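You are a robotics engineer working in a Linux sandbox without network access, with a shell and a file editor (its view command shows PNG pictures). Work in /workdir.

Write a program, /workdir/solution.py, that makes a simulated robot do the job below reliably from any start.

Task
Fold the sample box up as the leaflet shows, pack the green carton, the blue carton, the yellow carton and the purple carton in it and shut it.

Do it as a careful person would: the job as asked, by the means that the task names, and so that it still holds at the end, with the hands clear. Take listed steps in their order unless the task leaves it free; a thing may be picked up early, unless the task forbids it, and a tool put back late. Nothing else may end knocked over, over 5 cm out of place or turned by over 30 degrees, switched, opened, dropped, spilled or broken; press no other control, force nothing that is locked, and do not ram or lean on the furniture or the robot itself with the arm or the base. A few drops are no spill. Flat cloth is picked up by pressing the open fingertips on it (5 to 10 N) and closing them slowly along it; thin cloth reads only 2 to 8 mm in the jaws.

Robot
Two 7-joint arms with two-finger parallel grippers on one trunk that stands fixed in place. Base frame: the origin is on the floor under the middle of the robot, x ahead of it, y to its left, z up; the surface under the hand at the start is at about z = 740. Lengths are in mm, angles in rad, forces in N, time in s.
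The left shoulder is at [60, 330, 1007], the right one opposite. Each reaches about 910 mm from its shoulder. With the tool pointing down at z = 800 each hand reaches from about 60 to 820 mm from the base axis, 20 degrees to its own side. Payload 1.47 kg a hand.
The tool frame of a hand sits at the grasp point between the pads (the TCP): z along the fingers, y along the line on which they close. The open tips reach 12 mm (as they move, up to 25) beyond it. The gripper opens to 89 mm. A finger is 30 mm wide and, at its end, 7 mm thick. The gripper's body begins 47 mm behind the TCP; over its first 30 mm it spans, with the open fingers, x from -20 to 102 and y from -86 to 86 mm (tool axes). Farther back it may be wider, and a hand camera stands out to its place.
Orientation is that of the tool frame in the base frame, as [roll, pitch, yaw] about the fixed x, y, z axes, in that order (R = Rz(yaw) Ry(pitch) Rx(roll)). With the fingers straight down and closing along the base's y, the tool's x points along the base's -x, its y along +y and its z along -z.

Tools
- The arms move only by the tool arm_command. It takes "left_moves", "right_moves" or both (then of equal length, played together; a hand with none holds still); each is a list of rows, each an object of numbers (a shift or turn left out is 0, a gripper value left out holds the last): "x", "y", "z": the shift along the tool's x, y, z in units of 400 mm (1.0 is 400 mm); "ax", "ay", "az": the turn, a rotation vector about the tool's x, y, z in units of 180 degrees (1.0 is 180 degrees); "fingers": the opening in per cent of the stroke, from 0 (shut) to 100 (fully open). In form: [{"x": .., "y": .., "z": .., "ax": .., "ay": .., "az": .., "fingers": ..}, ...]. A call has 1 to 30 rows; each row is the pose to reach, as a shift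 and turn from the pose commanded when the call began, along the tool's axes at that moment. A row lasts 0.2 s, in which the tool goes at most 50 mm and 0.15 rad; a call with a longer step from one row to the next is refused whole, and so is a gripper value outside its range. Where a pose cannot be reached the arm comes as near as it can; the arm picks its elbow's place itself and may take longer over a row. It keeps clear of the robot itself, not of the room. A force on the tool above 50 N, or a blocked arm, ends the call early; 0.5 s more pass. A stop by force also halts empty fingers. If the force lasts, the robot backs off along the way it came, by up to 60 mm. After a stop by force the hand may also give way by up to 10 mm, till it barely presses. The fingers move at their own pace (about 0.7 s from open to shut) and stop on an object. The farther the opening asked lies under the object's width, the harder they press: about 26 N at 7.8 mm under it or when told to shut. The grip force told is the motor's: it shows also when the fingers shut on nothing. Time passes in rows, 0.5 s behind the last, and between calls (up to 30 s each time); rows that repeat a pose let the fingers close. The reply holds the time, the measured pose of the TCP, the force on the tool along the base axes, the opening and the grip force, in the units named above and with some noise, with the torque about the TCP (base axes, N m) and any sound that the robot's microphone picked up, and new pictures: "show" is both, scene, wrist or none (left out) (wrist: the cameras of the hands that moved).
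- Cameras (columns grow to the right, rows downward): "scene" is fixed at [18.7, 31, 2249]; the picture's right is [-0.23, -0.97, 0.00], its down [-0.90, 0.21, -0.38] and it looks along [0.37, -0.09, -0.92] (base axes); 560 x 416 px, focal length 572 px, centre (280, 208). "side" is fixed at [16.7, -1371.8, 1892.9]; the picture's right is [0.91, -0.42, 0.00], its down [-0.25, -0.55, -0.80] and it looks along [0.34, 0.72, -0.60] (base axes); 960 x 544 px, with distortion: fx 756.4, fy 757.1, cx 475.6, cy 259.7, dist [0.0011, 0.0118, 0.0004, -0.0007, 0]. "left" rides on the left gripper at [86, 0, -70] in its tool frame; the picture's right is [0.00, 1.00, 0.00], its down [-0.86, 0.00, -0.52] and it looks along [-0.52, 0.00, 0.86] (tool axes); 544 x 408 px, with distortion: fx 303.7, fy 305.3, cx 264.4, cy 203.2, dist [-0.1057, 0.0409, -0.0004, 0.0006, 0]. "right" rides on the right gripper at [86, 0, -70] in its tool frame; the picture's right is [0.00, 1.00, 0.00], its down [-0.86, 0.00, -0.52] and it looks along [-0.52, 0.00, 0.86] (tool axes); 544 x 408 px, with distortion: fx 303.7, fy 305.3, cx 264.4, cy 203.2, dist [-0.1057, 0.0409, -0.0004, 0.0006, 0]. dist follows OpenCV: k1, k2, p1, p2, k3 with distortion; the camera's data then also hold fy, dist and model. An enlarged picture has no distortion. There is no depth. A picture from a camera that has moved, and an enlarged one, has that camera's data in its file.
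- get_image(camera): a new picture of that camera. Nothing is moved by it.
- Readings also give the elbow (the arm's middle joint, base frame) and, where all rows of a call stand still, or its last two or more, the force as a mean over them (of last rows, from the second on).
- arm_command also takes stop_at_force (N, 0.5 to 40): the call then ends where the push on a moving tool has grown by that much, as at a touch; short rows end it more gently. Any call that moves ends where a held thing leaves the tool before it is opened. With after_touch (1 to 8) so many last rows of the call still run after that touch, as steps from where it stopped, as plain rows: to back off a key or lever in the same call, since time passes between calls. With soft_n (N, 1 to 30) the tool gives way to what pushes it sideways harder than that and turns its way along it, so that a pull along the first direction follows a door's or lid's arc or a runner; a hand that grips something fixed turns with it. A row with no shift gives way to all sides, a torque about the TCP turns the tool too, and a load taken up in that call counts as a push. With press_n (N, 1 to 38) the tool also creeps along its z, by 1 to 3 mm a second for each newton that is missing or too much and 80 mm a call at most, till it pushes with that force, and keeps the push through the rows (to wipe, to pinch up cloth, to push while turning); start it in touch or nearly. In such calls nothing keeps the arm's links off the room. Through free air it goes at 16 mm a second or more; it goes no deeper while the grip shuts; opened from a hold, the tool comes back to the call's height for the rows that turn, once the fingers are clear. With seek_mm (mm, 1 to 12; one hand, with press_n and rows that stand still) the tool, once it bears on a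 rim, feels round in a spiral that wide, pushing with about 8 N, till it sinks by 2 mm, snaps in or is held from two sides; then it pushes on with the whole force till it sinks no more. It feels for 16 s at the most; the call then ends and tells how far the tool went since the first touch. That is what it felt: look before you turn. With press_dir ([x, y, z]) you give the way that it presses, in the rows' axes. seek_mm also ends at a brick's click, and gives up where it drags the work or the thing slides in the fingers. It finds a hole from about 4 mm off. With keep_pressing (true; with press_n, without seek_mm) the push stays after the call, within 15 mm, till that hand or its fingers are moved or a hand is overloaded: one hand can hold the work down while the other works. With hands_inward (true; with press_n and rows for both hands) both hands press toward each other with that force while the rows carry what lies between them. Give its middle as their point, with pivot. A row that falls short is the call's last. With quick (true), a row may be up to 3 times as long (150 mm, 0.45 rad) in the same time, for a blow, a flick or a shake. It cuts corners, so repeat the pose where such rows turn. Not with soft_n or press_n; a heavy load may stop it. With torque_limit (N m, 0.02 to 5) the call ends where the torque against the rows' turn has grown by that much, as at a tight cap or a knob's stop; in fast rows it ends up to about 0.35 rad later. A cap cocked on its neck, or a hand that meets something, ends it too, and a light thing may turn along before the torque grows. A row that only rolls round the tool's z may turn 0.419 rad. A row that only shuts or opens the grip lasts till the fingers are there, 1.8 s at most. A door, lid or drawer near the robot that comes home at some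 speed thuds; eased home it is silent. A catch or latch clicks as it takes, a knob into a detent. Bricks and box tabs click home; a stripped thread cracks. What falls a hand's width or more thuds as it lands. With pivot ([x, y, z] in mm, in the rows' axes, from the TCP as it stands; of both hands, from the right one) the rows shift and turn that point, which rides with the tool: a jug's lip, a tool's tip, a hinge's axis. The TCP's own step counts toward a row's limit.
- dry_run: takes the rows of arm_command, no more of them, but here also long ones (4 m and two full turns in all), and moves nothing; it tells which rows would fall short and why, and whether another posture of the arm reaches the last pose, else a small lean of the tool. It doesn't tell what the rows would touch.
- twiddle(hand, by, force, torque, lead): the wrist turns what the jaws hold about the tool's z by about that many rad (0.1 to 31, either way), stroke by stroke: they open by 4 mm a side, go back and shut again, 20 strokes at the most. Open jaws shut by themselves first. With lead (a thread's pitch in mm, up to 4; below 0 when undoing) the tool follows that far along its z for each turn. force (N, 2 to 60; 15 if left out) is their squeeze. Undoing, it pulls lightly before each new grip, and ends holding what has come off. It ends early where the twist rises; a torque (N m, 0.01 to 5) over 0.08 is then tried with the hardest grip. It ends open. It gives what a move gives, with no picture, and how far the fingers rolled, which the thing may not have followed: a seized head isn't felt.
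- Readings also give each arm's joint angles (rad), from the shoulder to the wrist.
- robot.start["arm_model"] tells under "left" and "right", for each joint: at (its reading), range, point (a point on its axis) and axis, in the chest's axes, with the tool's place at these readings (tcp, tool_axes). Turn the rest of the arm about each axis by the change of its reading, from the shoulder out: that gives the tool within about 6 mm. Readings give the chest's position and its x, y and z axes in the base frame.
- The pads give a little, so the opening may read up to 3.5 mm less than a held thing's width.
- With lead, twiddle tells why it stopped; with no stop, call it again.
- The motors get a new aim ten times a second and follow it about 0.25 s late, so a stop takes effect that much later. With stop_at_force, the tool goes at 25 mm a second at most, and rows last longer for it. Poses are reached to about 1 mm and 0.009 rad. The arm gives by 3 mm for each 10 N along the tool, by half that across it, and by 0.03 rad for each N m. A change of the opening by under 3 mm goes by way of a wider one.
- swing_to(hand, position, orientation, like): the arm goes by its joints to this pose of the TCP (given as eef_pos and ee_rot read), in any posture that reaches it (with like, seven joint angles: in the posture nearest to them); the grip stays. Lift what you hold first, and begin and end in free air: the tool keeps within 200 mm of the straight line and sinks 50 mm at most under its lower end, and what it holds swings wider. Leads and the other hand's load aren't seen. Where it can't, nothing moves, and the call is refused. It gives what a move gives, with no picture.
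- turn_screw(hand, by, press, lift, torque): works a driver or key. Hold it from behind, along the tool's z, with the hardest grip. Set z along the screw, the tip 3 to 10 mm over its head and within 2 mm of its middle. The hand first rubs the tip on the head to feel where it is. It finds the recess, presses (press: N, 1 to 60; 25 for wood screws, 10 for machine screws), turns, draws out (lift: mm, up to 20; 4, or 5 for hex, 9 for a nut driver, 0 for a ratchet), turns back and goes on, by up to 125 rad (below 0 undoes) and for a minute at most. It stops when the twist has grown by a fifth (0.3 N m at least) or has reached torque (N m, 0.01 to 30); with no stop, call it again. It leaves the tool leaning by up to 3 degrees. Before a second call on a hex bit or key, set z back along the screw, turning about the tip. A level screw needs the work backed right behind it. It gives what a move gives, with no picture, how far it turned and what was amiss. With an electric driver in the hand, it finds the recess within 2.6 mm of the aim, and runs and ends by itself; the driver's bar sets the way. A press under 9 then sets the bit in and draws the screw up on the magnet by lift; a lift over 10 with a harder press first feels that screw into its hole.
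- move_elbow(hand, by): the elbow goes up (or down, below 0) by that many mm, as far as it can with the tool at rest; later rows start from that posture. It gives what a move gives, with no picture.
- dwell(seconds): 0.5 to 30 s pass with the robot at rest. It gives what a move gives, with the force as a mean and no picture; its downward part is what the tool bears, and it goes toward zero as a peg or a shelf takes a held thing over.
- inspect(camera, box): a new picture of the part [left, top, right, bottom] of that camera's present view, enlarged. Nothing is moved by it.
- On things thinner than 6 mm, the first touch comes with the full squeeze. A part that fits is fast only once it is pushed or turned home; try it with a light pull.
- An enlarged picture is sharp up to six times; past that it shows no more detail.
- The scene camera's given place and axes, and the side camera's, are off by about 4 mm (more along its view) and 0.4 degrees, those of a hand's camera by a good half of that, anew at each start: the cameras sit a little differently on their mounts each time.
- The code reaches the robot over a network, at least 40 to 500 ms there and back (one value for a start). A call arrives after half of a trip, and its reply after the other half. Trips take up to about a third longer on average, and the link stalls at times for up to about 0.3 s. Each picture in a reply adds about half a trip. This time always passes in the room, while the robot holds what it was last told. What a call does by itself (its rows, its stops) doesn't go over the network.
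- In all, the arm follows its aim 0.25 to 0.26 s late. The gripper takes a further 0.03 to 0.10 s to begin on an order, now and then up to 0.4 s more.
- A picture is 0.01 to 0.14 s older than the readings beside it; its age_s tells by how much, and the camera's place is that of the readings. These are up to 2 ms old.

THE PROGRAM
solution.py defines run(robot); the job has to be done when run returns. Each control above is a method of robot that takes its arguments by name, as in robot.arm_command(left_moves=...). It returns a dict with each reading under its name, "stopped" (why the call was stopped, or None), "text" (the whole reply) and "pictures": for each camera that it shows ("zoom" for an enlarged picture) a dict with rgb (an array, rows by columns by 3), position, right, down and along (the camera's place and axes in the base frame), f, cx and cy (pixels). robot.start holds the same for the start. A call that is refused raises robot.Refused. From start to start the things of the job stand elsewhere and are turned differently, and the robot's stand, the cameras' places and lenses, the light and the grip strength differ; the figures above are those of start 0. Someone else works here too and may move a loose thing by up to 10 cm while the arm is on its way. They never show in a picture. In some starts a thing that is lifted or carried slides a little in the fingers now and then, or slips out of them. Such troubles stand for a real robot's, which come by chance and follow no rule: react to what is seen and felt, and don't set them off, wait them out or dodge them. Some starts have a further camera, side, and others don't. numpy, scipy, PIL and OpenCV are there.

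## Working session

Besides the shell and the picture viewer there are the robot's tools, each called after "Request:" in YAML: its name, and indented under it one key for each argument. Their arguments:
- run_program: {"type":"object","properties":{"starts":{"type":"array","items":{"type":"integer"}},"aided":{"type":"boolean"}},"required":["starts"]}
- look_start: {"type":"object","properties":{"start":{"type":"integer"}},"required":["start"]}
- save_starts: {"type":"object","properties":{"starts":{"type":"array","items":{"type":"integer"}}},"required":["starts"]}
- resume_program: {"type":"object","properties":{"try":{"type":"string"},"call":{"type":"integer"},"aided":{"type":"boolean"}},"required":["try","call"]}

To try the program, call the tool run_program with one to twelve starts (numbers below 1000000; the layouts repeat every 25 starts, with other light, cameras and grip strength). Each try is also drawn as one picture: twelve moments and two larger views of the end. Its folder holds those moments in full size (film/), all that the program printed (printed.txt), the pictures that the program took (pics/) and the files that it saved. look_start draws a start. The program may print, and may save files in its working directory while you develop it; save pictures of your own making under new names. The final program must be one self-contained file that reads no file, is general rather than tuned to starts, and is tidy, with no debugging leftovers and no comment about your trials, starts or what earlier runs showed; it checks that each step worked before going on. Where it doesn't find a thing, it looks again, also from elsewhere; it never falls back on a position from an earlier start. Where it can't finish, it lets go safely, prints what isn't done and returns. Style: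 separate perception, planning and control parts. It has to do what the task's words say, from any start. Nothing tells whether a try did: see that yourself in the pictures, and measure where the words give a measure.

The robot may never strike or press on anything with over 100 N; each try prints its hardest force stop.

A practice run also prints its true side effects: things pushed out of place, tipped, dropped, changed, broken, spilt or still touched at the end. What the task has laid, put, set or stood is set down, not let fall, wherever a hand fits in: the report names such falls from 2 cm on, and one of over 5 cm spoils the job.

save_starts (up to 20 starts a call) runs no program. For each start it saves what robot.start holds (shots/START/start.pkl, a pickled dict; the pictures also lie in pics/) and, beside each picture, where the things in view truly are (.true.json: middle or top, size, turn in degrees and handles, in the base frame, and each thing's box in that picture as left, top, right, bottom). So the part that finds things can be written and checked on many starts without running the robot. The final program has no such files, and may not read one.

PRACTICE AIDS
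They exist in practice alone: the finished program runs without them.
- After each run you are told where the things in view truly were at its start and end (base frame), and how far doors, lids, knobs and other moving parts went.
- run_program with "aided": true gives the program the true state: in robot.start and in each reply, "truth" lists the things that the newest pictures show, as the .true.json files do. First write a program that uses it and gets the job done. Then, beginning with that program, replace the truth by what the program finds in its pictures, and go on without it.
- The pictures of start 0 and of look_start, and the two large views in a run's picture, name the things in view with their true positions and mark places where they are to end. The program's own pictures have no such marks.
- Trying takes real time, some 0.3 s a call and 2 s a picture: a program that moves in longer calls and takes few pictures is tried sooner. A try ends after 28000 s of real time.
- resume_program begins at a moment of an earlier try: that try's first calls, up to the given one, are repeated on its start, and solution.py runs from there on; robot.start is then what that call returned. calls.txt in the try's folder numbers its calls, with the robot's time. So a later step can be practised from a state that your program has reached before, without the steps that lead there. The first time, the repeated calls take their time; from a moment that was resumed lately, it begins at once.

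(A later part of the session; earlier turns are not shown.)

Request:
run_program:
  starts: [24,16,18,2]
  aided: true

```text
start 24: the program ran to its end; ended at 379 s after 180 calls; force stops 0; side effects: none; picture: runs/054_start24/film.png
truly, at the start (base frame, mm): sample box middle [558.0, -20.0, 742.0], turned -81.0 degrees; green carton middle [674.0, 197.0, 750.0], turned 159.0 degrees; sample box inside top [560.0, -20.0, 743.0], turned -81.0 degrees; blue carton middle [772.0, 156.0, 750.0], turned -33.0 degrees; yellow carton middle [475.0, -242.0, 750.0], turned 95.0 degrees; purple carton middle [620.0, -279.0, 750.0], turned 35.0 degrees; sample box right front ear middle [501.0, -154.0, 742.0], turned to -0.0 degrees (shut 90.0, open 0.0); sample box inner wall middle [442.0, -38.0, 742.0], turned to 0.0 degrees (shut 90.0, open 0.0); sample box wall top middle [462.0, -35.0, 742.0], turned to 0.0 degrees (shut 90.0, open 0.0); sample box right side middle [577.0, -143.0, 742.0], turned to -0.0 degrees (shut 90.0, open 0.0); sample box front wall middle [483.0, -31.0, 742.0], turned to -0.0 degrees (shut 90.0, open 0.0); sample box right back ear middle [652.0, -131.0, 742.0], turned to 0.0 degrees (shut 90.0, open 0.0); sample box back wall middle [634.0, -8.0, 742.0], turned to -0.0 degrees (shut 90.0, open 0.0); sample box left front ear middle [464.0, 91.0, 742.0], turned to -0.0 degrees (shut 90.0, open 0.0); sample box right lid wing middle [725.0, -110.0, 742.0], turned to 0.0 degrees (shut 90.0, open 0.0); sample box left side middle [540.0, 103.0, 742.0], turned to -0.0 degrees (shut 90.0, open 0.0)
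truly, at the end (base frame, mm): sample box middle [492.0, -20.0, 741.0], turned -89.0 degrees; green carton middle [674.0, 197.0, 750.0], turned 159.0 degrees; sample box inside top [494.0, -20.0, 743.0], turned -89.0 degrees; blue carton middle [751.0, 289.0, 750.0], turned -90.0 degrees; yellow carton middle [479.0, -257.0, 750.0], turned 90.0 degrees; purple carton middle [620.0, -279.0, 750.0], turned 35.0 degrees; sample box right side middle [494.0, -126.0, 759.0], turned to 91.2 degrees (shut 90.0, open 0.0); green plug middle [527.0, -532.0, 746.0], turned 177.0 degrees; black plug middle [564.0, -532.0, 746.0], turned 177.0 degrees; sample box right front ear middle [438.0, -106.0, 758.0], turned to 89.4 degrees (shut 90.0, open 0.0); white plug middle [453.0, -544.0, 746.0], turned 177.0 degrees; sample box right back ear middle [549.0, -105.0, 758.0], turned to 92.7 degrees (shut 90.0, open 0.0); red plug middle [490.0, -556.0, 746.0], turned 177.0 degrees; sample box left side middle [490.0, 86.0, 759.0], turned to 90.6 degrees (shut 90.0, open 0.0); blue plug middle [601.0, -544.0, 746.0], turned 177.0 degrees; sample box right lid wing middle [645.0, -132.0, 742.0], turned to -0.0 degrees (shut 90.0, open 0.0)
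truly, parts that move: sample box right front ear turns from 90 (shut) to 0 (open) degrees: -0 at the start, -74.1 to 170 on the way, 89.4 at the end; sample box inner wall turns from 90 (shut) to 0 (open) degrees: 0 at the start, 0 to 110.8 on the way, 90.3 at the end; sample box wall top turns from 90 (shut) to 0 (open) degrees: 0 at the start, -0.2 to 98.5 on the way, 88.6 at the end; sample box right side turns from 90 (shut) to 0 (open) degrees: -0 at the start, -0 to 158.9 on the way, 91.2 at the end; sample box front wall turns from 90 (shut) to 0 (open) degrees: -0 at the start, -0 to 92 on the way, 89.1 at the end; sample box right back ear turns from 90 (shut) to 0 (open) degrees: 0 at the start, -74 to 169.7 on the way, 92.7 at the end; sample box back wall turns from 90 (shut) to 0 (open) degrees: -0 at the start, -0.1 to 0.7 on the way, 0.1 at the end; sample box left front ear turns from 90 (shut) to 0 (open) degrees: -0 at the start, -74.1 to 171.7 on the way, 89.4 at the end
Could not fold the back wall up: dev stop.
Not done: fold the back wall up; fold the flap; fold the right wing; fold the left wing; pack the green carton; pack the blue carton; pack the yellow carton; pack the purple carton; shut the lid.

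start 16: the program ran to its end; ended at 342 s after 180 calls; force stops 0; side effects: none; picture: runs/054_start16/film.png
truly, at the start (base frame, mm): sample box middle [479.0, -120.0, 741.0], turned -55.0 degrees; green carton middle [387.0, 188.0, 750.0], turned 95.0 degrees; sample box inside top [480.0, -119.0, 743.0], turned -55.0 degrees; blue carton middle [503.0, 171.0, 750.0], turned -22.0 degrees; yellow carton middle [570.0, -396.0, 750.0], turned 98.0 degrees; purple carton middle [563.0, -309.0, 750.0], turned -22.0 degrees; sample box left back ear middle [471.0, 25.0, 741.0], turned to 0.0 degrees (shut 90.0, open 0.0); sample box left lid wing middle [537.0, 60.0, 741.0], turned to 0.0 degrees (shut 90.0, open 0.0); sample box left side middle [408.0, -18.0, 741.0], turned to 0.0 degrees (shut 90.0, open 0.0); sample box right front ear middle [487.0, -265.0, 741.0], turned to 0.0 degrees (shut 90.0, open 0.0); sample box back wall middle [542.0, -76.0, 741.0], turned to -0.0 degrees (shut 90.0, open 0.0); sample box left front ear middle [345.0, -62.0, 741.0], turned to 0.0 degrees (shut 90.0, open 0.0); sample box lid middle [601.0, -35.0, 741.0], turned to -0.0 degrees (shut 90.0, open 0.0); sample box lid flap middle [656.0, 3.0, 741.0], turned to 0.0 degrees (shut 90.0, open 0.0); sample box right side middle [550.0, -222.0, 741.0], turned to 0.0 degrees (shut 90.0, open 0.0); sample box front wall middle [416.0, -164.0, 741.0], turned to -0.0 degrees (shut 90.0, open 0.0)
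truly, at the end (base frame, mm): sample box middle [411.0, -21.0, 741.0], turned -89.0 degrees; green carton middle [390.0, 231.0, 750.0], turned 90.0 degrees; sample box inside top [413.0, -21.0, 743.0], turned -89.0 degrees; blue carton middle [510.0, 231.0, 750.0], turned -90.0 degrees; yellow carton middle [570.0, -396.0, 750.0], turned 98.0 degrees; purple carton middle [563.0, -309.0, 750.0], turned -22.0 degrees; sample box right side middle [413.0, -127.0, 759.0], turned to 91.1 degrees (shut 90.0, open 0.0); sample box right back ear middle [467.0, -106.0, 758.0], turned to 93.1 degrees (shut 90.0, open 0.0); sample box right lid wing middle [564.0, -132.0, 742.0], turned to 0.0 degrees (shut 90.0, open 0.0); sample box left lid wing middle [559.0, 97.0, 742.0], turned to 0.0 degrees (shut 90.0, open 0.0); sample box left side middle [409.0, 85.0, 759.0], turned to 91.0 degrees (shut 90.0, open 0.0); sample box right front ear middle [357.0, -107.0, 758.0], turned to 89.4 degrees (shut 90.0, open 0.0); sample box left back ear middle [464.0, 66.0, 758.0], turned to 91.8 degrees (shut 90.0, open 0.0); black plug middle [464.0, -582.0, 746.0], turned 177.0 degrees; green plug middle [427.0, -582.0, 746.0], turned 177.0 degrees; sample box left front ear middle [353.0, 63.0, 758.0], turned to 89.4 degrees (shut 90.0, open 0.0)
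truly, parts that move: sample box left back ear turns from 90 (shut) to 0 (open) degrees: 0 at the start, -77.4 to 172 on the way, 91.8 at the end; sample box left lid wing turns from 90 (shut) to 0 (open) degrees: 0 at the start, 0 to 0 on the way, 0 at the end; sample box left side turns from 90 (shut) to 0 (open) degrees: 0 at the start, -0.1 to 160 on the way, 91 at the end; sample box right front ear turns from 90 (shut) to 0 (open) degrees: 0 at the start, -76.1 to 172 on the way, 89.4 at the end; sample box back wall turns from 90 (shut) to 0 (open) degrees: -0 at the start, -0 to 0.4 on the way, 0 at the end; sample box left front ear turns from 90 (shut) to 0 (open) degrees: 0 at the start, -77.5 to 170.4 on the way, 89.4 at the end; sample box lid turns from 90 (shut) to 0 (open) degrees: -0 at the start, -0.1 to 0.1 on the way, -0.1 at the end; sample box lid flap turns from 90 (shut) to 0 (open) degrees: 0 at the start, 0 to 0 on the way, -0 at the end
Could not fold the back wall up: dev stop.
Not done: fold the back wall up; fold the flap; fold the right wing; fold the left wing; pack the green carton; pack the blue carton; pack the yellow carton; pack the purple carton; shut the lid.

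start 18: the program ran to its end; ended at 331 s after 175 calls; force stops 0; side effects: none; picture: runs/054_start18/film.png
truly, at the start (base frame, mm): sample box middle [596.0, -17.0, 742.0], turned 156.0 degrees; green carton middle [435.0, 176.0, 750.0], turned -142.0 degrees; sample box inside top [596.0, -19.0, 743.0], turned 156.0 degrees; blue carton middle [686.0, 222.0, 750.0], turned -162.0 degrees; yellow carton middle [435.0, -269.0, 750.0], turned 127.0 degrees; purple carton middle [534.0, -332.0, 750.0], turned 180.0 degrees; sample box right lid wing middle [430.0, -108.0, 742.0], turned to 0.0 degrees (shut 90.0, open 0.0); sample box lid flap middle [508.0, -214.0, 742.0], turned to -0.0 degrees (shut 90.0, open 0.0); sample box lid middle [535.0, -153.0, 742.0], turned to 0.0 degrees (shut 90.0, open 0.0); sample box right back ear middle [452.0, -36.0, 742.0], turned to 0.0 degrees (shut 90.0, open 0.0); sample box back wall middle [565.0, -87.0, 742.0], turned to -0.0 degrees (shut 90.0, open 0.0); sample box left lid wing middle [639.0, -202.0, 742.0], turned to 0.0 degrees (shut 90.0, open 0.0); sample box right side middle [483.0, 34.0, 742.0], turned to -0.0 degrees (shut 90.0, open 0.0); sample box right front ear middle [515.0, 104.0, 742.0], turned to -0.0 degrees (shut 90.0, open 0.0); sample box left back ear middle [678.0, -137.0, 742.0], turned to 0.0 degrees (shut 90.0, open 0.0); sample box left side middle [710.0, -68.0, 742.0], turned to -0.0 degrees (shut 90.0, open 0.0)
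truly, at the end (base frame, mm): sample box middle [448.0, -21.0, 741.0], turned -90.0 degrees; green carton middle [438.0, 231.0, 750.0], turned -90.0 degrees; sample box inside top [450.0, -21.0, 743.0], turned -90.0 degrees; blue carton middle [686.0, 222.0, 750.0], turned -162.0 degrees; yellow carton middle [435.0, -269.0, 750.0], turned 127.0 degrees; purple carton middle [534.0, -332.0, 750.0], turned 180.0 degrees; sample box right side middle [449.0, -127.0, 759.0], turned to 90.2 degrees (shut 90.0, open 0.0); sample box right back ear middle [504.0, -107.0, 759.0], turned to 91.3 degrees (shut 90.0, open 0.0); sample box right lid wing middle [599.0, -134.0, 742.0], turned to 0.0 degrees (shut 90.0, open 0.0); sample box right front ear middle [393.0, -106.0, 759.0], turned to 89.4 degrees (shut 90.0, open 0.0); sample box left side middle [448.0, 85.0, 759.0], turned to 91.8 degrees (shut 90.0, open 0.0); green plug middle [477.0, -582.0, 746.0], turned 177.0 degrees; sample box left back ear middle [503.0, 65.0, 758.0], turned to 90.9 degrees (shut 90.0, open 0.0); black plug middle [514.0, -582.0, 746.0], turned 177.0 degrees; sample box left lid wing middle [598.0, 95.0, 742.0], turned to 0.0 degrees (shut 90.0, open 0.0); sample box left front ear middle [392.0, 64.0, 758.0], turned to 89.4 degrees (shut 90.0, open 0.0)
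truly, parts that move: sample box right lid wing turns from 90 (shut) to 0 (open) degrees: 0 at the start, 0 to 0 on the way, 0 at the end; sample box lid flap turns from 90 (shut) to 0 (open) degrees: -0 at the start, -0 to -0 on the way, -0 at the end; sample box lid turns from 90 (shut) to 0 (open) degrees: 0 at the start, -0.1 to 0.5 on the way, -0.1 at the end; sample box right back ear turns from 90 (shut) to 0 (open) degrees: 0 at the start, -76.5 to 172 on the way, 91.3 at the end; sample box back wall turns from 90 (shut) to 0 (open) degrees: -0 at the start, -0 to 0.3 on the way, 0.1 at the end; sample box left lid wing turns from 90 (shut) to 0 (open) degrees: 0 at the start, 0 to 0 on the way, 0 at the end; sample box right side turns from 90 (shut) to 0 (open) degrees: -0 at the start, -0.1 to 159.7 on the way, 90.2 at the end; sample box right front ear turns from 90 (shut) to 0 (open) degrees: -0 at the start, -76.6 to 170.4 on the way, 89.4 at the end
Could not fold the back wall up: dev stop.
Not done: fold the back wall up; fold the flap; fold the right wing; fold the left wing; pack the green carton; pack the blue carton; pack the yellow carton; pack the purple carton; shut the lid.

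start 2: the program ran to its end; ended at 396 s after 191 calls; force stops 0; side effects: none; picture: runs/054_start2/film.png
truly, at the start (base frame, mm): sample box middle [499.0, 14.0, 742.0], turned -168.0 degrees; green carton middle [355.0, 225.0, 750.0], turned -40.0 degrees; sample box inside top [500.0, 12.0, 743.0], turned -168.0 degrees; blue carton middle [450.0, 253.0, 750.0], turned -64.0 degrees; yellow carton middle [604.0, -256.0, 750.0], turned -156.0 degrees; purple carton middle [437.0, -400.0, 750.0], turned -165.0 degrees; sample box lid flap middle [544.0, -197.0, 742.0], turned to -0.0 degrees (shut 90.0, open 0.0); sample box lid middle [530.0, -131.0, 742.0], turned to 0.0 degrees (shut 90.0, open 0.0); sample box right front ear middle [362.0, 64.0, 742.0], turned to -0.0 degrees (shut 90.0, open 0.0); sample box left lid wing middle [642.0, -110.0, 742.0], turned to 0.0 degrees (shut 90.0, open 0.0); sample box right lid wing middle [418.0, -157.0, 742.0], turned to 0.0 degrees (shut 90.0, open 0.0); sample box inner wall middle [475.0, 129.0, 742.0], turned to 0.0 degrees (shut 90.0, open 0.0); sample box wall top middle [479.0, 109.0, 742.0], turned to 0.0 degrees (shut 90.0, open 0.0); sample box front wall middle [483.0, 89.0, 742.0], turned to -0.0 degrees (shut 90.0, open 0.0); yellow plug middle [488.0, -556.0, 746.0], turned 177.0 degrees; blue plug middle [451.0, -544.0, 746.0], turned 177.0 degrees
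truly, at the end (base frame, mm): sample box middle [376.0, -23.0, 741.0], turned -89.0 degrees; green carton middle [351.0, 239.0, 750.0], turned 0.0 degrees; sample box inside top [378.0, -23.0, 743.0], turned -89.0 degrees; blue carton middle [450.0, 253.0, 750.0], turned -64.0 degrees; yellow carton middle [608.0, -260.0, 750.0], turned 180.0 degrees; purple carton middle [437.0, -400.0, 750.0], turned -165.0 degrees; sample box right lid wing middle [529.0, -134.0, 742.0], turned to 0.0 degrees (shut 90.0, open 0.0); sample box right side middle [379.0, -129.0, 759.0], turned to 90.5 degrees (shut 90.0, open 0.0); sample box right back ear middle [433.0, -107.0, 759.0], turned to 92.8 degrees (shut 90.0, open 0.0); black plug middle [414.0, -532.0, 746.0], turned 177.0 degrees; blue plug middle [451.0, -544.0, 746.0], turned 177.0 degrees; yellow plug middle [488.0, -556.0, 746.0], turned 177.0 degrees; green plug middle [377.0, -532.0, 746.0], turned 177.0 degrees; sample box left lid wing middle [524.0, 95.0, 742.0], turned to 0.0 degrees (shut 90.0, open 0.0); sample box left side middle [374.0, 83.0, 759.0], turned to 91.6 degrees (shut 90.0, open 0.0); sample box left back ear middle [428.0, 65.0, 758.0], turned to 95.9 degrees (shut 90.0, open 0.0)
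truly, parts that move: sample box lid flap turns from 90 (shut) to 0 (open) degrees: -0 at the start, -0 to -0 on the way, -0 at the end; sample box lid turns from 90 (shut) to 0 (open) degrees: 0 at the start, -0.1 to 0.8 on the way, -0.1 at the end; sample box right front ear turns from 90 (shut) to 0 (open) degrees: -0 at the start, -77.2 to 172 on the way, 89.4 at the end; sample box left lid wing turns from 90 (shut) to 0 (open) degrees: 0 at the start, 0 to 0 on the way, 0 at the end; sample box right lid wing turns from 90 (shut) to 0 (open) degrees: 0 at the start, 0 to 0 on the way, 0 at the end; sample box inner wall turns from 90 (shut) to 0 (open) degrees: 0 at the start, -0.1 to 111.9 on the way, 92.7 at the end; sample box wall top turns from 90 (shut) to 0 (open) degrees: 0 at the start, 0 to 98.8 on the way, 86.1 at the end; sample box front wall turns from 90 (shut) to 0 (open) degrees: -0 at the start, -0 to 90.9 on the way, 89.1 at the end
Could not fold the back wall up: dev stop.
Not done: fold the back wall up; fold the flap; fold the right wing; fold the left wing; pack the green carton; pack the blue carton; pack the yellow carton; pack the purple carton; shut the lid.
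```

```bash
cd /workdir && ls && ls dev && wc -l dev/p*.py && cat dev/p5_control.py
```

```text
__pycache__
dev
pics
runs
shots
solution.py
start0
b.sh
core.py
core_old.py
dbg.py
e1.py
e1_full.py
ed.py
hooks.py
kin.py
lg.sh
lib.py
lib0.py
m1.png
m2.png
model.py
mont.py
old46
old48
orth.py
ortho5.png
p1_geometry.py
p2_model.py
p3_see.py
p4_plan.py
p5_control.py
p6_job.py
pic.py
rl.py
rl.sh
rx.py
see.py
sk.py
t_cal.py
util.py
x_roll.py
  129 dev/p1_geometry.py
   70 dev/p2_model.py
  337 dev/p3_see.py
  185 dev/p4_plan.py
  555 dev/p5_control.py
  403 dev/p6_job.py
    7 dev/pic.py
 1686 total

# =============================================================================
# Control
# =============================================================================

class Kinematics:
    """Joint angles of one arm for a pose, with the elbow kept up."""

    def __init__(self, model, chest, chest_axes):
        self.at, self.range = vec(*model["at"]), np.array(model["range"])
        self.points = np.array(model["point"]) @ chest_axes + chest
        self.axes = np.array(model["axis"]) @ chest_axes
        self.tcp = np.array(model["tcp"]) @ chest_axes + chest
        self.tool = (np.array(model["tool_axes"]) @ chest_axes).T

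    def forward(self, q):
        p, R = self.tcp, self.tool
        for i in range(6, -1, -1):
            turn = Rotation.from_rotvec(unit(self.axes[i]) * (q[i] - self.at[i])).as_matrix()
            p, R = self.points[i] + turn @ (p - self.points[i]), turn @ R
        return p, R

    def inverse(self, pose):
        def error(q):
            p, R = self.forward(q)
            return np.r_[p - pose.p, 200 * Rotation.from_matrix(R @ pose.R.T).as_rotvec(), 5 * q[2]]

        return least_squares(error, vec(0, 0, 0, 1.8, 0, 1.2, 0), bounds=self.range.T).x


class Arms:
    """Moves the hands through absolute poses and keeps the latest readings."""

    def __init__(self, robot):
        start = robot.start
        self.robot, self.reading, self.clicks = robot, dict(start), 0
        self.kinematics = {h: Kinematics(start["arm_model"][h], vec(*start["chest position"]),
                                         np.array(start["chest axes"])) for h in HANDS}
        self.aim = {h: self.pose(h) for h in HANDS}

    def pose(self, hand):
        R = Rotation.from_euler("xyz", self.reading[hand + "_ee_rot"]).as_matrix()
        return Pose(self.reading[hand + "_eef_pos"], R)

    def force(self, hand):
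        return vec(*self.reading[hand + "_force"])

    def width(self, hand):
        return self.reading[hand + "_width"]

    def fingertip(self, hand, pad=None):
        pose, width = self.pose(hand), self.width(hand)
        p = pose.p + pose.R[:, 2] * tip_reach(width)
        if pad is not None:
            p += pose.R[:, 1] * np.sign(pose.R[:, 1] @ vec(pad)) * width / 2
        return p

    def solids(self, looking):
        """Rough shapes of what may hide the bench from a hand's camera."""
        solids = []
        for hand in HANDS:
            pose, gap, tip = self.pose(hand), self.width(hand) / 2, tip_reach(self.width(hand))
            shapes = [np.vstack([cuboid((-15, gap, tip), (15, gap + 7, tip)),
                                 cuboid((-17, gap, tip - 45), (17, gap + 22, tip - 45))]),
                      np.vstack([cuboid((-19, gap, tip - 35), (19, gap + 24, tip - 35)),
                                 cuboid((-20, 12, -47), (20, gap / 2 + 55, -47))])]
            shapes += [shape * (1, -1, 1) for shape in shapes]
            if hand != looking:
                shapes += [cuboid((-45, -55, -z - 50), (45, 55, -z)) for z in range(47, 250, 50)]
                shapes += [cuboid((0, -22, -115), (108, 22, -50)), cuboid((-55, -18, -118), (0, 18, -72))]
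                forearm = np.linspace(pose.p - WRIST * pose.R[:, 2], self.reading[hand + "_elbow"], 6)
                solids += [cuboid(p - 55, p + 55) for p in forearm]
            solids += [pose.p + shape @ pose.R.T for shape in shapes]
        return solids

    def take(self, reply):
        self.reading.update(reply)
        self.clicks += sum(line.count("click") for line in re.findall(r"heard.*", reply["text"]))
        return reply

    def wait(self, seconds):
        self.take(self.robot.dwell(seconds=seconds))

    def swing(self, hand, pose):
        """Go by the joints, into the elbow-up posture. Returns whether the robot agreed."""
        try:
            self.take(self.robot.swing_to(hand=hand, position=pose.p.tolist(),
                                          orientation=Rotation.from_matrix(pose.R).as_euler("xyz").tolist(),
                                          like=self.kinematics[hand].inverse(pose).tolist()))
        except self.robot.Refused:
            return False
        self.aim[hand] = pose.opened(None)
        self.trim(hand)
        return True

    def move(self, paths, step=48.0, rest=0, carrying=False, **options):
        """Play {hand: pose or list of poses} together, at most step mm a row, and rest for some rows.
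        Card that springs out from between the fingers ends a call and resets both aims; unless
        something is being carried, the move then goes on. Returns whether a wanted touch ended it."""
        rows = self._rows(paths, step, rest)
        while any(rows.values()):
            part = {h: r[:30] for h, r in rows.items()}
            moves = {h + "_moves": [self._row(self.aim[h], pose) for pose in r] for h, r in part.items()}
            reply = self.take(self.robot.arm_command(**moves, **options))
            if reply["stopped"]:
                if "as much as was asked" in reply["stopped"]:
                    self.trim(*rows)
                    return True
                meant = dict(self.aim)
                self.settle(*HANDS)
                if carrying or "left the tool" not in reply["stopped"]:
                    raise Setback(reply["stopped"])
                done = int(re.search(r"row (\d+)", reply["text"]).group(1))
                left = {h: r[min(done, len(r) - 1):] for h, r in rows.items()}
                for hand in set(HANDS) - set(rows):
                    self.move({hand: meant[hand]}, step=8)
            elif "out of reach" in reply["text"]:
                self.settle(*rows)
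                raise Setback("a hand could not reach its place")
            else:
                self.aim.update({h: r[-1] for h, r in part.items()})
                left = {h: r[30:] for h, r in rows.items()}
            rows = self._rows(left, step + 0.01, 0)
        return False

    def settle(self, *hands):
        """Take the measured pose as the commanded one."""
        self.aim.update({h: self.pose(h) for h in hands})

    def trim(self, *hands):
        """Correct the aim of a hand at rest by its readings; a turn within the arm's accuracy is ignored."""
        for hand in hands:
            pose, aim = self.pose(hand), self.aim[hand]
            astray = Rotation.from_matrix(pose.R @ aim.R.T).magnitude() > 0.011
            self.aim[hand] = Pose(pose.p, pose.R if astray else aim.R)

    def _rows(self, paths, step, rest):
        paths = {h: p if isinstance(p, list) else [p] for h, p in paths.items()}
        last = {h: self.aim[h] for h in paths}
        rows = {h: [] for h in paths}
        for i in range(max(map(len, paths.values()), default=0)):
            goal = {h: p[min(i, len(p) - 1)] for h, p in paths.items()}
            turns = {h: Rotation.from_matrix(last[h].R.T @ goal[h].R).as_rotvec() for h in paths}
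            count = max(1, *(math.ceil(max(np.linalg.norm(goal[h].p - last[h].p) / step,
                                           np.linalg.norm(turns[h]) / 0.145) - 1e-6) for h in paths))
            for h in paths:
                for k in np.arange(1, count + 1) / count:
                    rows[h].append(Pose(last[h].p + k * (goal[h].p - last[h].p),
                                        last[h].R @ Rotation.from_rotvec(k * turns[h]).as_matrix(), goal[h].width))
            last = goal
        return {h: r + r[-1:] * rest for h, r in rows.items()}

    @staticmethod
    def _row(origin, pose):
        shift = origin.R.T @ (pose.p - origin.p) / 400
        turn = Rotation.from_matrix(origin.R.T @ pose.R).as_rotvec() / math.pi
        row = dict(zip(("x", "y", "z", "ax", "ay", "az"), np.r_[shift, turn].tolist()))
        if pose.width is not None:
            row["fingers"] = float(np.clip(100 * pose.width / STROKE, 0, 100))
        return row


class Hold:
    """Shut fingers that press a panel on the bench. The aim lies deeper by what the arm gives."""

    def __init__(self, box, at, axes):
        self.box, self.at, self.axes, self.load = box, at, axes, 0.0

    def pose(self, load, height=0.0):
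        give = vec(0, -0.17, -0.58) - 0.27 * self.axes[:, 2] * (1, 1, 0)
        return self.box.tip(vec(*self.at, CARD + 9 * abs(self.axes[2, 0]) + height) + load * give, self.axes, 0)


class Hands(Arms):
    """Going about over the bench, holding the box down, sliding it, and carrying cartons."""

    CARRY_HEIGHT = 45

    def __init__(self, robot):
        super().__init__(robot)
        self.holds, self.load = {}, None

    def route(self, hand, goal, clearance):
        """Up, across with the fingertips this high, and down; the wrist turns the way it can."""
        up, over = self.aim[hand].opened(None).at_least(clearance), goal.at_least(clearance)
        turn = wrap(azimuth(wrist_offset(hand, over)) - azimuth(wrist_offset(hand, up))) \
            + heading(hand, over) - heading(hand, up)
        half = rot_z(turn / 2) @ up.R
        tilt = Rotation.from_matrix(rot_z(-turn / 2) @ over.R @ half.T).as_rotvec()
        middle = Pose((up.p + over.p) / 2, Rotation.from_rotvec(tilt / 2).as_matrix() @ half, goal.width)
        slow = goal.at_least(min(clearance, 48))
        count = math.ceil((slow.p[2] - goal.p[2]) / 14)
        return [up, middle, over, slow] + [slow.shifted((goal.p - slow.p) * (k + 1) / count) for k in range(count)]

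    def travel(self, goals, clearance=110, carrying=False):
        self.move({h: self.route(h, goal, clearance) for h, goal in goals.items()}, rest=1, carrying=carrying)
        if any(np.linalg.norm(self.pose(h).p - goal.p) > 12 for h, goal in goals.items()):
            raise Setback("a hand did not get where it was sent")
        self.trim(*goals)

    def resting(self, hand):
        return np.linalg.norm(self.aim[hand].p - rest_pose(hand).p) < 20

    def retire(self, *hands):
        """Let go and wait aside. An arm that is twisted, or can't get there straight, goes by its joints."""
        for hand in hands:
            self.release(hand)
        with contextlib.suppress(Setback):
            self.move({h: self.route(h, rest_pose(h), 175) for h in hands if not self.resting(h)})
        for hand in hands:
            twisted = abs(self.reading[hand + "_joint angles"][2]) > 0.9 and not self.holds and not self.load
            if twisted or not self.resting(hand):
                with contextlib.suppress(Setback):
                    self.move({hand: self.aim[hand].at_least(175)})
                self.swing(hand, rest_pose(hand))
        if not all(map(self.resting, hands)):
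            raise Setback("a hand can't get out of the way")

    def back_off(self):
        """After a setback: put a carton back, ease off the box, open the hands a little and lift them."""
        load, self.load = self.load, None
        with contextlib.suppress(Setback):
            if load and self._has(load[0]):
                self.move({load[0].hand: self.aim[load[0].hand].at_least(self.CARRY_HEIGHT)}, step=20)
                self.carry(*load[:2])
                self.put(*load, load[0].gap)
        for hand in HANDS:
            with contextlib.suppress(Setback):
                self.release(hand)
                self.move({hand: self.aim[hand].opened(self.width(hand) + 12)})
                self.move({hand: self.aim[hand].at_least(90)}, step=12)
        with contextlib.suppress(Setback):
            self.retire(*HANDS)

    def hold(self, hand, hold, force, clearance):
        self.release(hand)
        self.travel({hand: hold.pose(0, 11)}, clearance)
        if self.force(hand)[2] > 6:
            raise Setback("something is in the way of the holding hand")
        self.holds[hand], hold.load = hold, 0.7 * force
        self.move({hand: [hold.pose(0), hold.pose(hold.load)]}, step=5, rest=2)
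        self.bear(hand, force)

    def bear(self, hand, force):
        hold = self.holds[hand]
        hold.load = min(hold.load + force - self.force(hand)[2], force + 12)
        self.move({hand: hold.pose(hold.load)}, step=4, rest=2)

    def holds_at(self, hand, at):
        return hand in self.holds and self.holds[hand].at == at

    def release(self, hand):
        if hand in self.holds:
            hold = self.holds.pop(hand)
            self.move({hand: [hold.pose(0), hold.pose(0, 12)]}, step=6)

    def slide(self, drag, clearance):
        first, last = drag.frames[0], drag.frames[-1]
        self.travel({h: drag.pose(h, first, 12, 8) for h in HANDS}, clearance)
        self.move({h: [drag.pose(h, first, gap, -0.7) for gap in (12, -7)] for h in HANDS}, step=4, rest=2)
        pushes = [self.force(h) @ first.R @ out for h, (_, out) in drag.grips.items()]
        if min(pushes) < 4:
            raise Setback("the box is not between the hands")
        self.move({h: [drag.pose(h, frame, -7, 0.5) for frame in drag.frames] for h in HANDS}, step=25)
        self.move({h: [drag.pose(h, last, 1, 0.5), drag.pose(h, last, 10, 1)] for h in HANDS}, step=25)

    def tow(self, tow, clearance):
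        hand, first, last = tow.hand, tow.frames[0], tow.frames[-1]
        self.travel({hand: tow.pose(first, 30, 20)}, clearance)
        if self.move({hand: tow.pose(first, 30)}, step=5, stop_at_force=5):
            raise Setback("the fingers came down on something")
        self.move({hand: tow.pose(first, 5)}, rest=1)
        if self.width(hand) < 6.5:
            raise Setback("the front wall is not between the fingers")
        self.move({hand: [tow.pose(frame, 5) for frame in tow.frames]}, step=20, rest=1, carrying=True)
        self.move({hand: tow.pose(last, 24)})
        self.move({hand: tow.pose(last, 24, 25)}, step=15)

    def pick(self, grip, carton, floor):
        hand = grip.hand
        self.travel({hand: grip.pose(carton, floor + 24, grip.gap)}, 60)
        if self.move({hand: grip.pose(carton, floor, grip.gap)}, step=5, stop_at_force=5):
            raise Setback("the fingers came down on something")
        self.move({hand: grip.pose(carton, floor, -8)}, rest=1)
        self._check_held(grip)
        self.load = grip, carton, floor
        self.move({hand: grip.pose(carton, self.CARRY_HEIGHT, -8)}, step=20, carrying=True)
        self._check_held(grip)

    def _has(self, grip):
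        return -4.5 < self.width(grip.hand) - grip.span < 2.2

    def _check_held(self, grip):
        if not self._has(grip):
            raise Setback("the carton is not in the fingers")

    def carry(self, grip, frame):
        self.travel({grip.hand: grip.pose(frame, self.CARRY_HEIGHT, -8)}, 0, carrying=True)
        self._check_held(grip)

    def put(self, grip, frame, floor, gap):
        """Set the carton down and let go. If it meets something on the way, lift it and return False."""
        hand, down = grip.hand, grip.pose(frame, floor - 0.5, -8)
        self.move({hand: down}, step=4, carrying=True, stop_at_force=5)
        if self.pose(hand).p[2] > down.p[2] + 11:
            self.move({hand: grip.pose(frame, self.CARRY_HEIGHT, -8)}, step=20, carrying=True)
            return False
        self.load = None
        self.move({hand: self.aim[hand].opened(grip.span + gap)})
        self.move({hand: self.aim[hand].at_least(50)}, step=20)
        return True


class Folder(Hands):
    """The strokes that fold the box, in its frame. A crease keeps about half of the angle that it
    is bent to, so panels are folded well past where they are to stay."""

    def push_edge(self, hand, box, pad, out, force):
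        """Press a pad on a cut edge with this force; pad(depth) is its pose. Returns the depth."""
        self.move({hand: [pad(-9), pad(force)]}, step=4, rest=2)
        return force + np.clip(force - self.force(hand) @ box.R @ out, -3, 3)

    def pry(self, hand, box, hinge, out, length, camera):
        """Lift a flat panel: the pad on its edge takes it up by friction."""
        def pad(distance, z):
            return box.tip(vec(*hinge, z) + out * distance, leaning(out, 6, camera), 45, out)

        self.travel({hand: pad(length + 9, 8)})
        depth = self.push_edge(hand, box, lambda d: pad(length - d, -0.4), out, 12)
        self.move({hand: [pad(length * cosd(a) - depth, length * sind(a) - 3 * sind(a) ** 2 - 0.3)
                          for a in range(0, 57, 4)] + [pad(length - 6, 0.77 * length)]}, step=4)

    def fold_over(self, hand, box, hinge, out, radius, camera, angle, seconds, approach):
        """Get under a raised panel, take it over to this angle and keep it there for a while."""
        def pad(distance, z):
            return box.tip(vec(*hinge, z) + out * distance, leaning(out, 6, camera), 45, out)

        if approach:
            self.travel({hand: pad(radius + 16, 40)})
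        arc = [pad(radius * cosd(a) + 1.5 * sind(a), 1.5 + radius * sind(a) - 1.5 * cosd(a))
               for a in np.linspace(22, angle, 16)]
        self.move({hand: [pad(radius + 14, 25), pad(radius + 14, 3), pad(radius + 3, 3)] + arc}, step=8)
        self.wait(seconds)
        way_out = [(-0.8, 0.8), (-0.3, 1.2), (0.5, 1.3), (1, 2.5)][angle < 150:]
        self.move({hand: [pad(radius * d, radius * z) for d, z in way_out]}, step=12)

    def fold_ear(self, hand, box, end):
        """Sweep an ear round to the inside and pinch it against its side wall. Returns whether it gave way."""
        def pad(x, y, z=9, width=32):
            return box.tip((SIGN[hand] * x, end * y, z), leaning(X, 0, Y), width, -SIGN[hand] * X)

        way = ((148, 62), (143, 81), (131, 94, 8), (105, 95, 7), (92, 88), (82, 76, 13), (77, 66, 17), (77, 52, 20), (77, 26))
        self.travel({hand: pad(148, 38)}, 60)
        self.move({hand: [pad(*p) for p in way]}, step=9)
        free = np.linalg.norm(self.force(hand)) < 6
        if free:
            self.move({hand: [pad(109 - w, 26, 9, w) for w in (27, 21.5, 16, 11)]}, rest=3)
            self.move({hand: [pad(109 - w, 26, 9, w) for w in (16, 21.5, 27, 32)]}, step=15)
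        self.move({hand: pad(77, 26, 60)}, step=15)
        return free

    def raise_front(self, box):
        """From beyond the bench's edge, stand the front wall up and bend its top inward."""
        def pad(y, z, lean=15):
            return box.tip((45, y, z), leaning(-Y, lean, X), 56, -Y)

        self.travel({"right": pad(-143, 12)})
        self.move({"right": [pad(-142, 2), pad(-139, -7), pad(-131, -7)]}, step=4, rest=1)
        way = ((-129.5, 2), (-126, 12), (-121, 21), (-113, 31), (-102, 41), (-88, 49), (-74, 55, 10), (-58, 59, 5),
               (-45, 58, 0), (-35, 51, 0), (-28, 43, 0), (-25, 37, 0))
        self.move({"right": [pad(*p) for p in way]}, step=7, rest=4)
        self.move({"right": [pad(-30, 50, 0), pad(-45, 66, 0), pad(-75, 72, 0), pad(-90, 100, 0)]}, step=15)

    def roll_front(self, box, curled):
        """Hook the inner wall down, draw it toward the front wall and push its tabs into the slots.
        A wall that is curled from an earlier go is stood up first. Returns whether the walls met."""
        def pad(y, z, width=50, lean=28):
            return box.tip((50, y, z), leaning(-Y, lean, -X), width, Y)

        if curled:
            way = ((-78, 52, 38), (-50, 51, 38), (-28.5, 49, 38), (-28, 39, 36, 20), (-27, 29, 37, 8), (-27, 20, 41, -2))
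        else:
            way = ((-100, 62), (-75, 66), (-56, 66), (-40, 60), (-29, 50), (-24, 38, 46, 22), (-24, 29, 44, 10),
                   (-26, 20, 44, -2))
        self.travel({"right": pad(*way[0])})
        self.move({"right": [pad(*p) for p in way[1:] + ((-30, 11, 42, -15), (-35, 5, 38, -15))]}, step=5, rest=2)
        for y, z in ((-58, 9), (-62, 10), (-66, 11), (-70, 12), (-73, 13), (-76, 14)):
            self.move({"right": pad(y, z, 0, -15)}, step=5, rest=2)
            if self.width("right") < 15:
                break
        clicks, met = self.clicks, self.width("right") < 20
        for z in range(9, -8, -4) if met else ():
            self.move({"right": pad(-56, z, 0, 0)}, step=4, rest=2)
            if self.clicks > clicks or self.force("right")[2] > 36 or self.fingertip("right")[2] < TABLE_Z + 4.5:
                break
        self.move({"right": self.aim["right"].opened(self.width("right") + 12)})
        self.move({"right": [pad(-45, z, 22 if met else 44, 0) for z in (10, 70)]}, step=15)
        return met

    def seat_front(self, box):
        """Press the top of the front wall square."""
        def tips(z):
            return box.tip((50, -54, z), leaning(X, 0, -X), 0)

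        self.travel({"right": tips(46)}, 60)
        for z in (35, 31, 28):
            self.move({"right": tips(z)}, step=3, rest=2)
        self.move({"right": tips(50)}, step=8)

    def pry_lid(self, box):
        """Lift lid and back wall together by the far edge of the right wing."""
        out, camera, radius = rot_z(-12) @ Y, rot_z(-12) @ X, 133.8

        def pad(x, y, z, lean=0):
            return box.tip((x, y, z), leaning(out, lean, camera), 50, out, -X)

        def on_edge(angle, depth, dz):
            return pad(111 - 0.25 * max(depth, 0), 59 + radius * cosd(angle) - depth, radius * sind(angle) + dz,
                       6 * max(0, 1 - angle / 50))

        self.travel({"right": on_edge(0, -9, 8)})
        depth = self.push_edge("right", box, lambda d: on_edge(0, d, -1.5), out, 9)
        self.move({"right": [on_edge(a, depth * (1 - a / 100), -18 * (a / 90) ** 2)
                             for a in (0, 1, 3, 6, 10, 15, 20, 26, 32, 38, 44, 50, 58, 66, 74, 82)]}, step=20, rest=2)
        self.move({"right": [pad(110, 130, 95), pad(112, 160, 80), pad(185, 165, 85)]}, step=35)

    def raise_back(self, box, edge):
        """Stand the lid up, draw the back wall upright by the flap, then lay the lid out flat with
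        the flap held upright, which creases it. Returns whether the flap stayed between the fingers."""
        def pad(y, z, width, lean=0):
            return box.tip((70, y, z), leaning(-Y, lean, X), width, Y)

        def pinch(z):
            self.move({"right": [pad(62, z, w) for w in (60, 40, 20, 8, 0) if w < self.width("right") + 2]}, rest=3)
            return self.width("right") > 1.8

        sweep = [(222, 72), (195, 76), (172, 92), (148, 106), (120, 118), (90, 123), (62, 124)]
        first = max(0, sum(y > edge[0] + 38 for y, _ in sweep[:5]) - 1)
        self.travel({"right": pad(*sweep[first], 85)}, 175)
        self.move({"right": [pad(y, z, 85) for y, z in sweep[first + 1:]]}, step=25, rest=1)
        if not pinch(124):
            return False
        self.move({"right": pad(40, 124, 0, 10)}, step=3, rest=10, press_n=7, press_dir=[0, 0, -1])
        self.trim("right")
        self.move({"right": self.aim["right"].opened(14)})
        self.move({"right": pad(62, 132, 40)}, step=12, rest=1)
        self.trim("right")
        if not pinch(132):
            return False
        radii = {a: 141 - 17 * sind(a) ** 2 for a in range(77, -1, -11)}
        self.move({"right": [pad(59 + r * cosd(a), 9 + r * sind(a), 0) for a, r in radii.items()]}, step=30, rest=1)
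        held = self.width("right") > 1.8
        self.move({"right": self.aim["right"].opened(14)})
        return held

    def crease_flap(self, box):
        """Tip the flap, which stands between the fingers, over a little further."""
        def pad(angle, radius, width=45, lean=6, x=35):
            point = (x, 202.1 + radius * cosd(angle) + 1.5 * sind(angle), 1.5 + radius * sind(angle) - 1.5 * cosd(angle))
            return box.tip(point, leaning(Y, lean, X), width, Y)

        self.move({"right": [pad(90, 8, 15, 0, 70), pad(90, 14, 30, 0, 70), pad(90, 18, 45, 0, 70), pad(90, 18)]}, step=15)
        self.move({"right": [pad(a, 22) for a in np.linspace(100, 128, 4)]}, step=8, rest=1)
        self.move({"right": [pad(100, 24), pad(70, 28), pad(50, 36), pad(80, 65)]}, step=12)


class Closer:
    """Shuts the lid with the right hand, while the left keeps the box from sliding."""

    ACROSS, GAP, AJAR = 22, 38.0, 21

    def __init__(self, hands, box, edge):
        self.hands, self.box, self.edge = hands, box, edge
        self.first = max(16, azimuth(edge - (59, 0)) - 20)

    def spanning(self, far, near, shift=0.0):
        """The pose with the two fingertips at these Y and Z."""
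        lean = azimuth(far - near)
        return self.box.tip((self.ACROSS, far[0] + shift, far[1]), leaning(-Y, lean, X), np.linalg.norm(far - near), Y)

    def on_lid(self, opening, near, shift=0.0):
        """The near fingertip at this Y and Z, the far one on top of the lid."""
        offset = vec(near) - lid_point(0, -1.5, opening)
        along, under = offset @ (-cosd(opening), sind(opening)), offset @ (-sind(opening), -cosd(opening))
        far = lid_point(along - math.sqrt(self.GAP ** 2 - under ** 2), -1.5, opening)
        return self.spanning(far, vec(near), shift)

    def front_stop(self, y):
        return self.box.tip((-15, y, 26), rot(X, 12) @ leaning(-X, 25, -Y), 0, corner=Y)

    def back_stop(self, y):
        return self.box.tip((self.ACROSS + 12, y, 14), leaning(-X, 30, Y), 0, corner=-Y)

    def behind(self, angle):
        """The far fingertip behind the lid, at this angle about the foot of the back wall."""
        point = (self.ACROSS, 52.5 + 141 * cosd(angle) + angle / 18.75, 141 * sind(angle) - 12.5 - angle / 15)
        return self.box.tip(point, leaning(Y, 6 * max(0, 1 - angle / 50), X), 80, Y)

    def approach(self):
        """Bring the right hand down clear of the lid's edge, and the left one near the front wall."""
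        clear = max(0, self.edge[0] + 31 - 52.5 - 141 * cosd(self.first))
        self.hands.travel({"right": self.behind(self.first).shifted(self.box.R @ Y * clear),
                           "left": self.front_stop(-71).shifted(self.box.R @ (-20, 0, 30))}, max(110, self.edge[1] + 45))

    def swing_over(self):
        """Bring the lid over from behind till it is just ajar and the wings are inside the walls."""
        def over(opening):
            far = lid_point(86, -1.5, opening)
            return self.spanning(far, far - (62, 0))

        hands, arc = self.hands, [a for a in (20, 25, 32, 40, 48, 56, 64, 72, 80, 86) if a > self.first]
        hands.move({"left": [self.front_stop(-70), self.front_stop(-62)],
                    "right": [hands.aim["right"], self.behind(self.first)]}, step=6)
        hands.move({"right": [self.behind(a) for a in arc]}, step=22, rest=1)
        for openings in ((80, 70, 60, 50, 40), (30, self.AJAR)):
            hands.move({"right": [over(e) for e in openings]}, step=12, rest=2)
            if np.linalg.norm(hands.force("right")) > 9:
                hands.move({"right": [over(e) for e in (50, 65, 80)] + [over(80).shifted(0, 0, 45)]}, step=12)
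                raise Setback("the lid is caught on its way down")

    def back_up(self):
        """Move the left hand from the front wall round to the back wall."""
        hands, box = self.hands, self.box
        out = self.front_stop(-72).shifted(box.R @ (-5, 0, 4))
        aside = box.tip((-230, -20, 170), leaning(X, 0, X), 0)
        behind = [self.back_stop(y).shifted(box.R @ (x, 0, z)) for x, y, z in ((-184, 110, 116), (-74, 85, 36), (0, 72, 0))]
        hands.move({"left": [out, out.shifted(box.R @ (-100, -8, 80)), aside] + behind}, rest=1)
        hands.trim("left")
        hands.move({"left": self.back_stop(60.5)}, step=4, rest=1)

    def tuck(self):
        """Bend the flap in with the near finger, lower it behind the front wall and press the lid home."""
        hands, box, ajar = self.hands, self.box, self.AJAR
        far = lid_point(70, -1.5, ajar)
        hands.move({"right": [self.spanning(far, lid_point(146, 0, ajar)), self.spanning(far, lid_point(135, 18, ajar)),
                              self.on_lid(ajar, lid_point(122, 18, ajar))]}, step=8, rest=1)
        shift, flap = 2.0, lid_point(103.5, 18, ajar)
        for _ in range(3):
            hands.move({"right": self.on_lid(ajar, flap, shift), "left": self.back_stop(58.5)}, step=4, rest=2)
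            pushed_back = box.from_base(hands.fingertip("left"))[1] - FINGER_WIDTH / 2 - 60.5
            lack = flap[0] + pushed_back - box.from_base(hands.fingertip("right", box.R @ -Y))[1]
            if abs(lack) < 1:
                break
            shift += np.clip(lack, -4, 5)
        hands.move({"right": [self.on_lid(e, lid_point(103.5, 18, e), shift) for e in (16, 12.5)]}, step=4, rest=1)
        for opening, near in ((9, (-47, 41)), (6, (-54, 41.5)), (3, (-57, 45)), (0, (-57, 47))):
            pushing = opening > 7
            hands.move({"right": self.on_lid(opening, near, shift * pushing),
                        "left": self.back_stop(58.5 if pushing else 60)}, step=4, rest=2)
            if hands.force("right")[2] > 14:
                break
        hands.wait(4)
        hands.move({"right": hands.aim["right"].shifted(0, 0, 25)}, step=5)
        away = [self.back_stop(y).shifted(box.R @ (x, 0, z)) for x, y, z in ((0, 75, 0), (-94, 90, 86), (-230, 60, 150))]
        hands.move({"left": away}, step=25)
```

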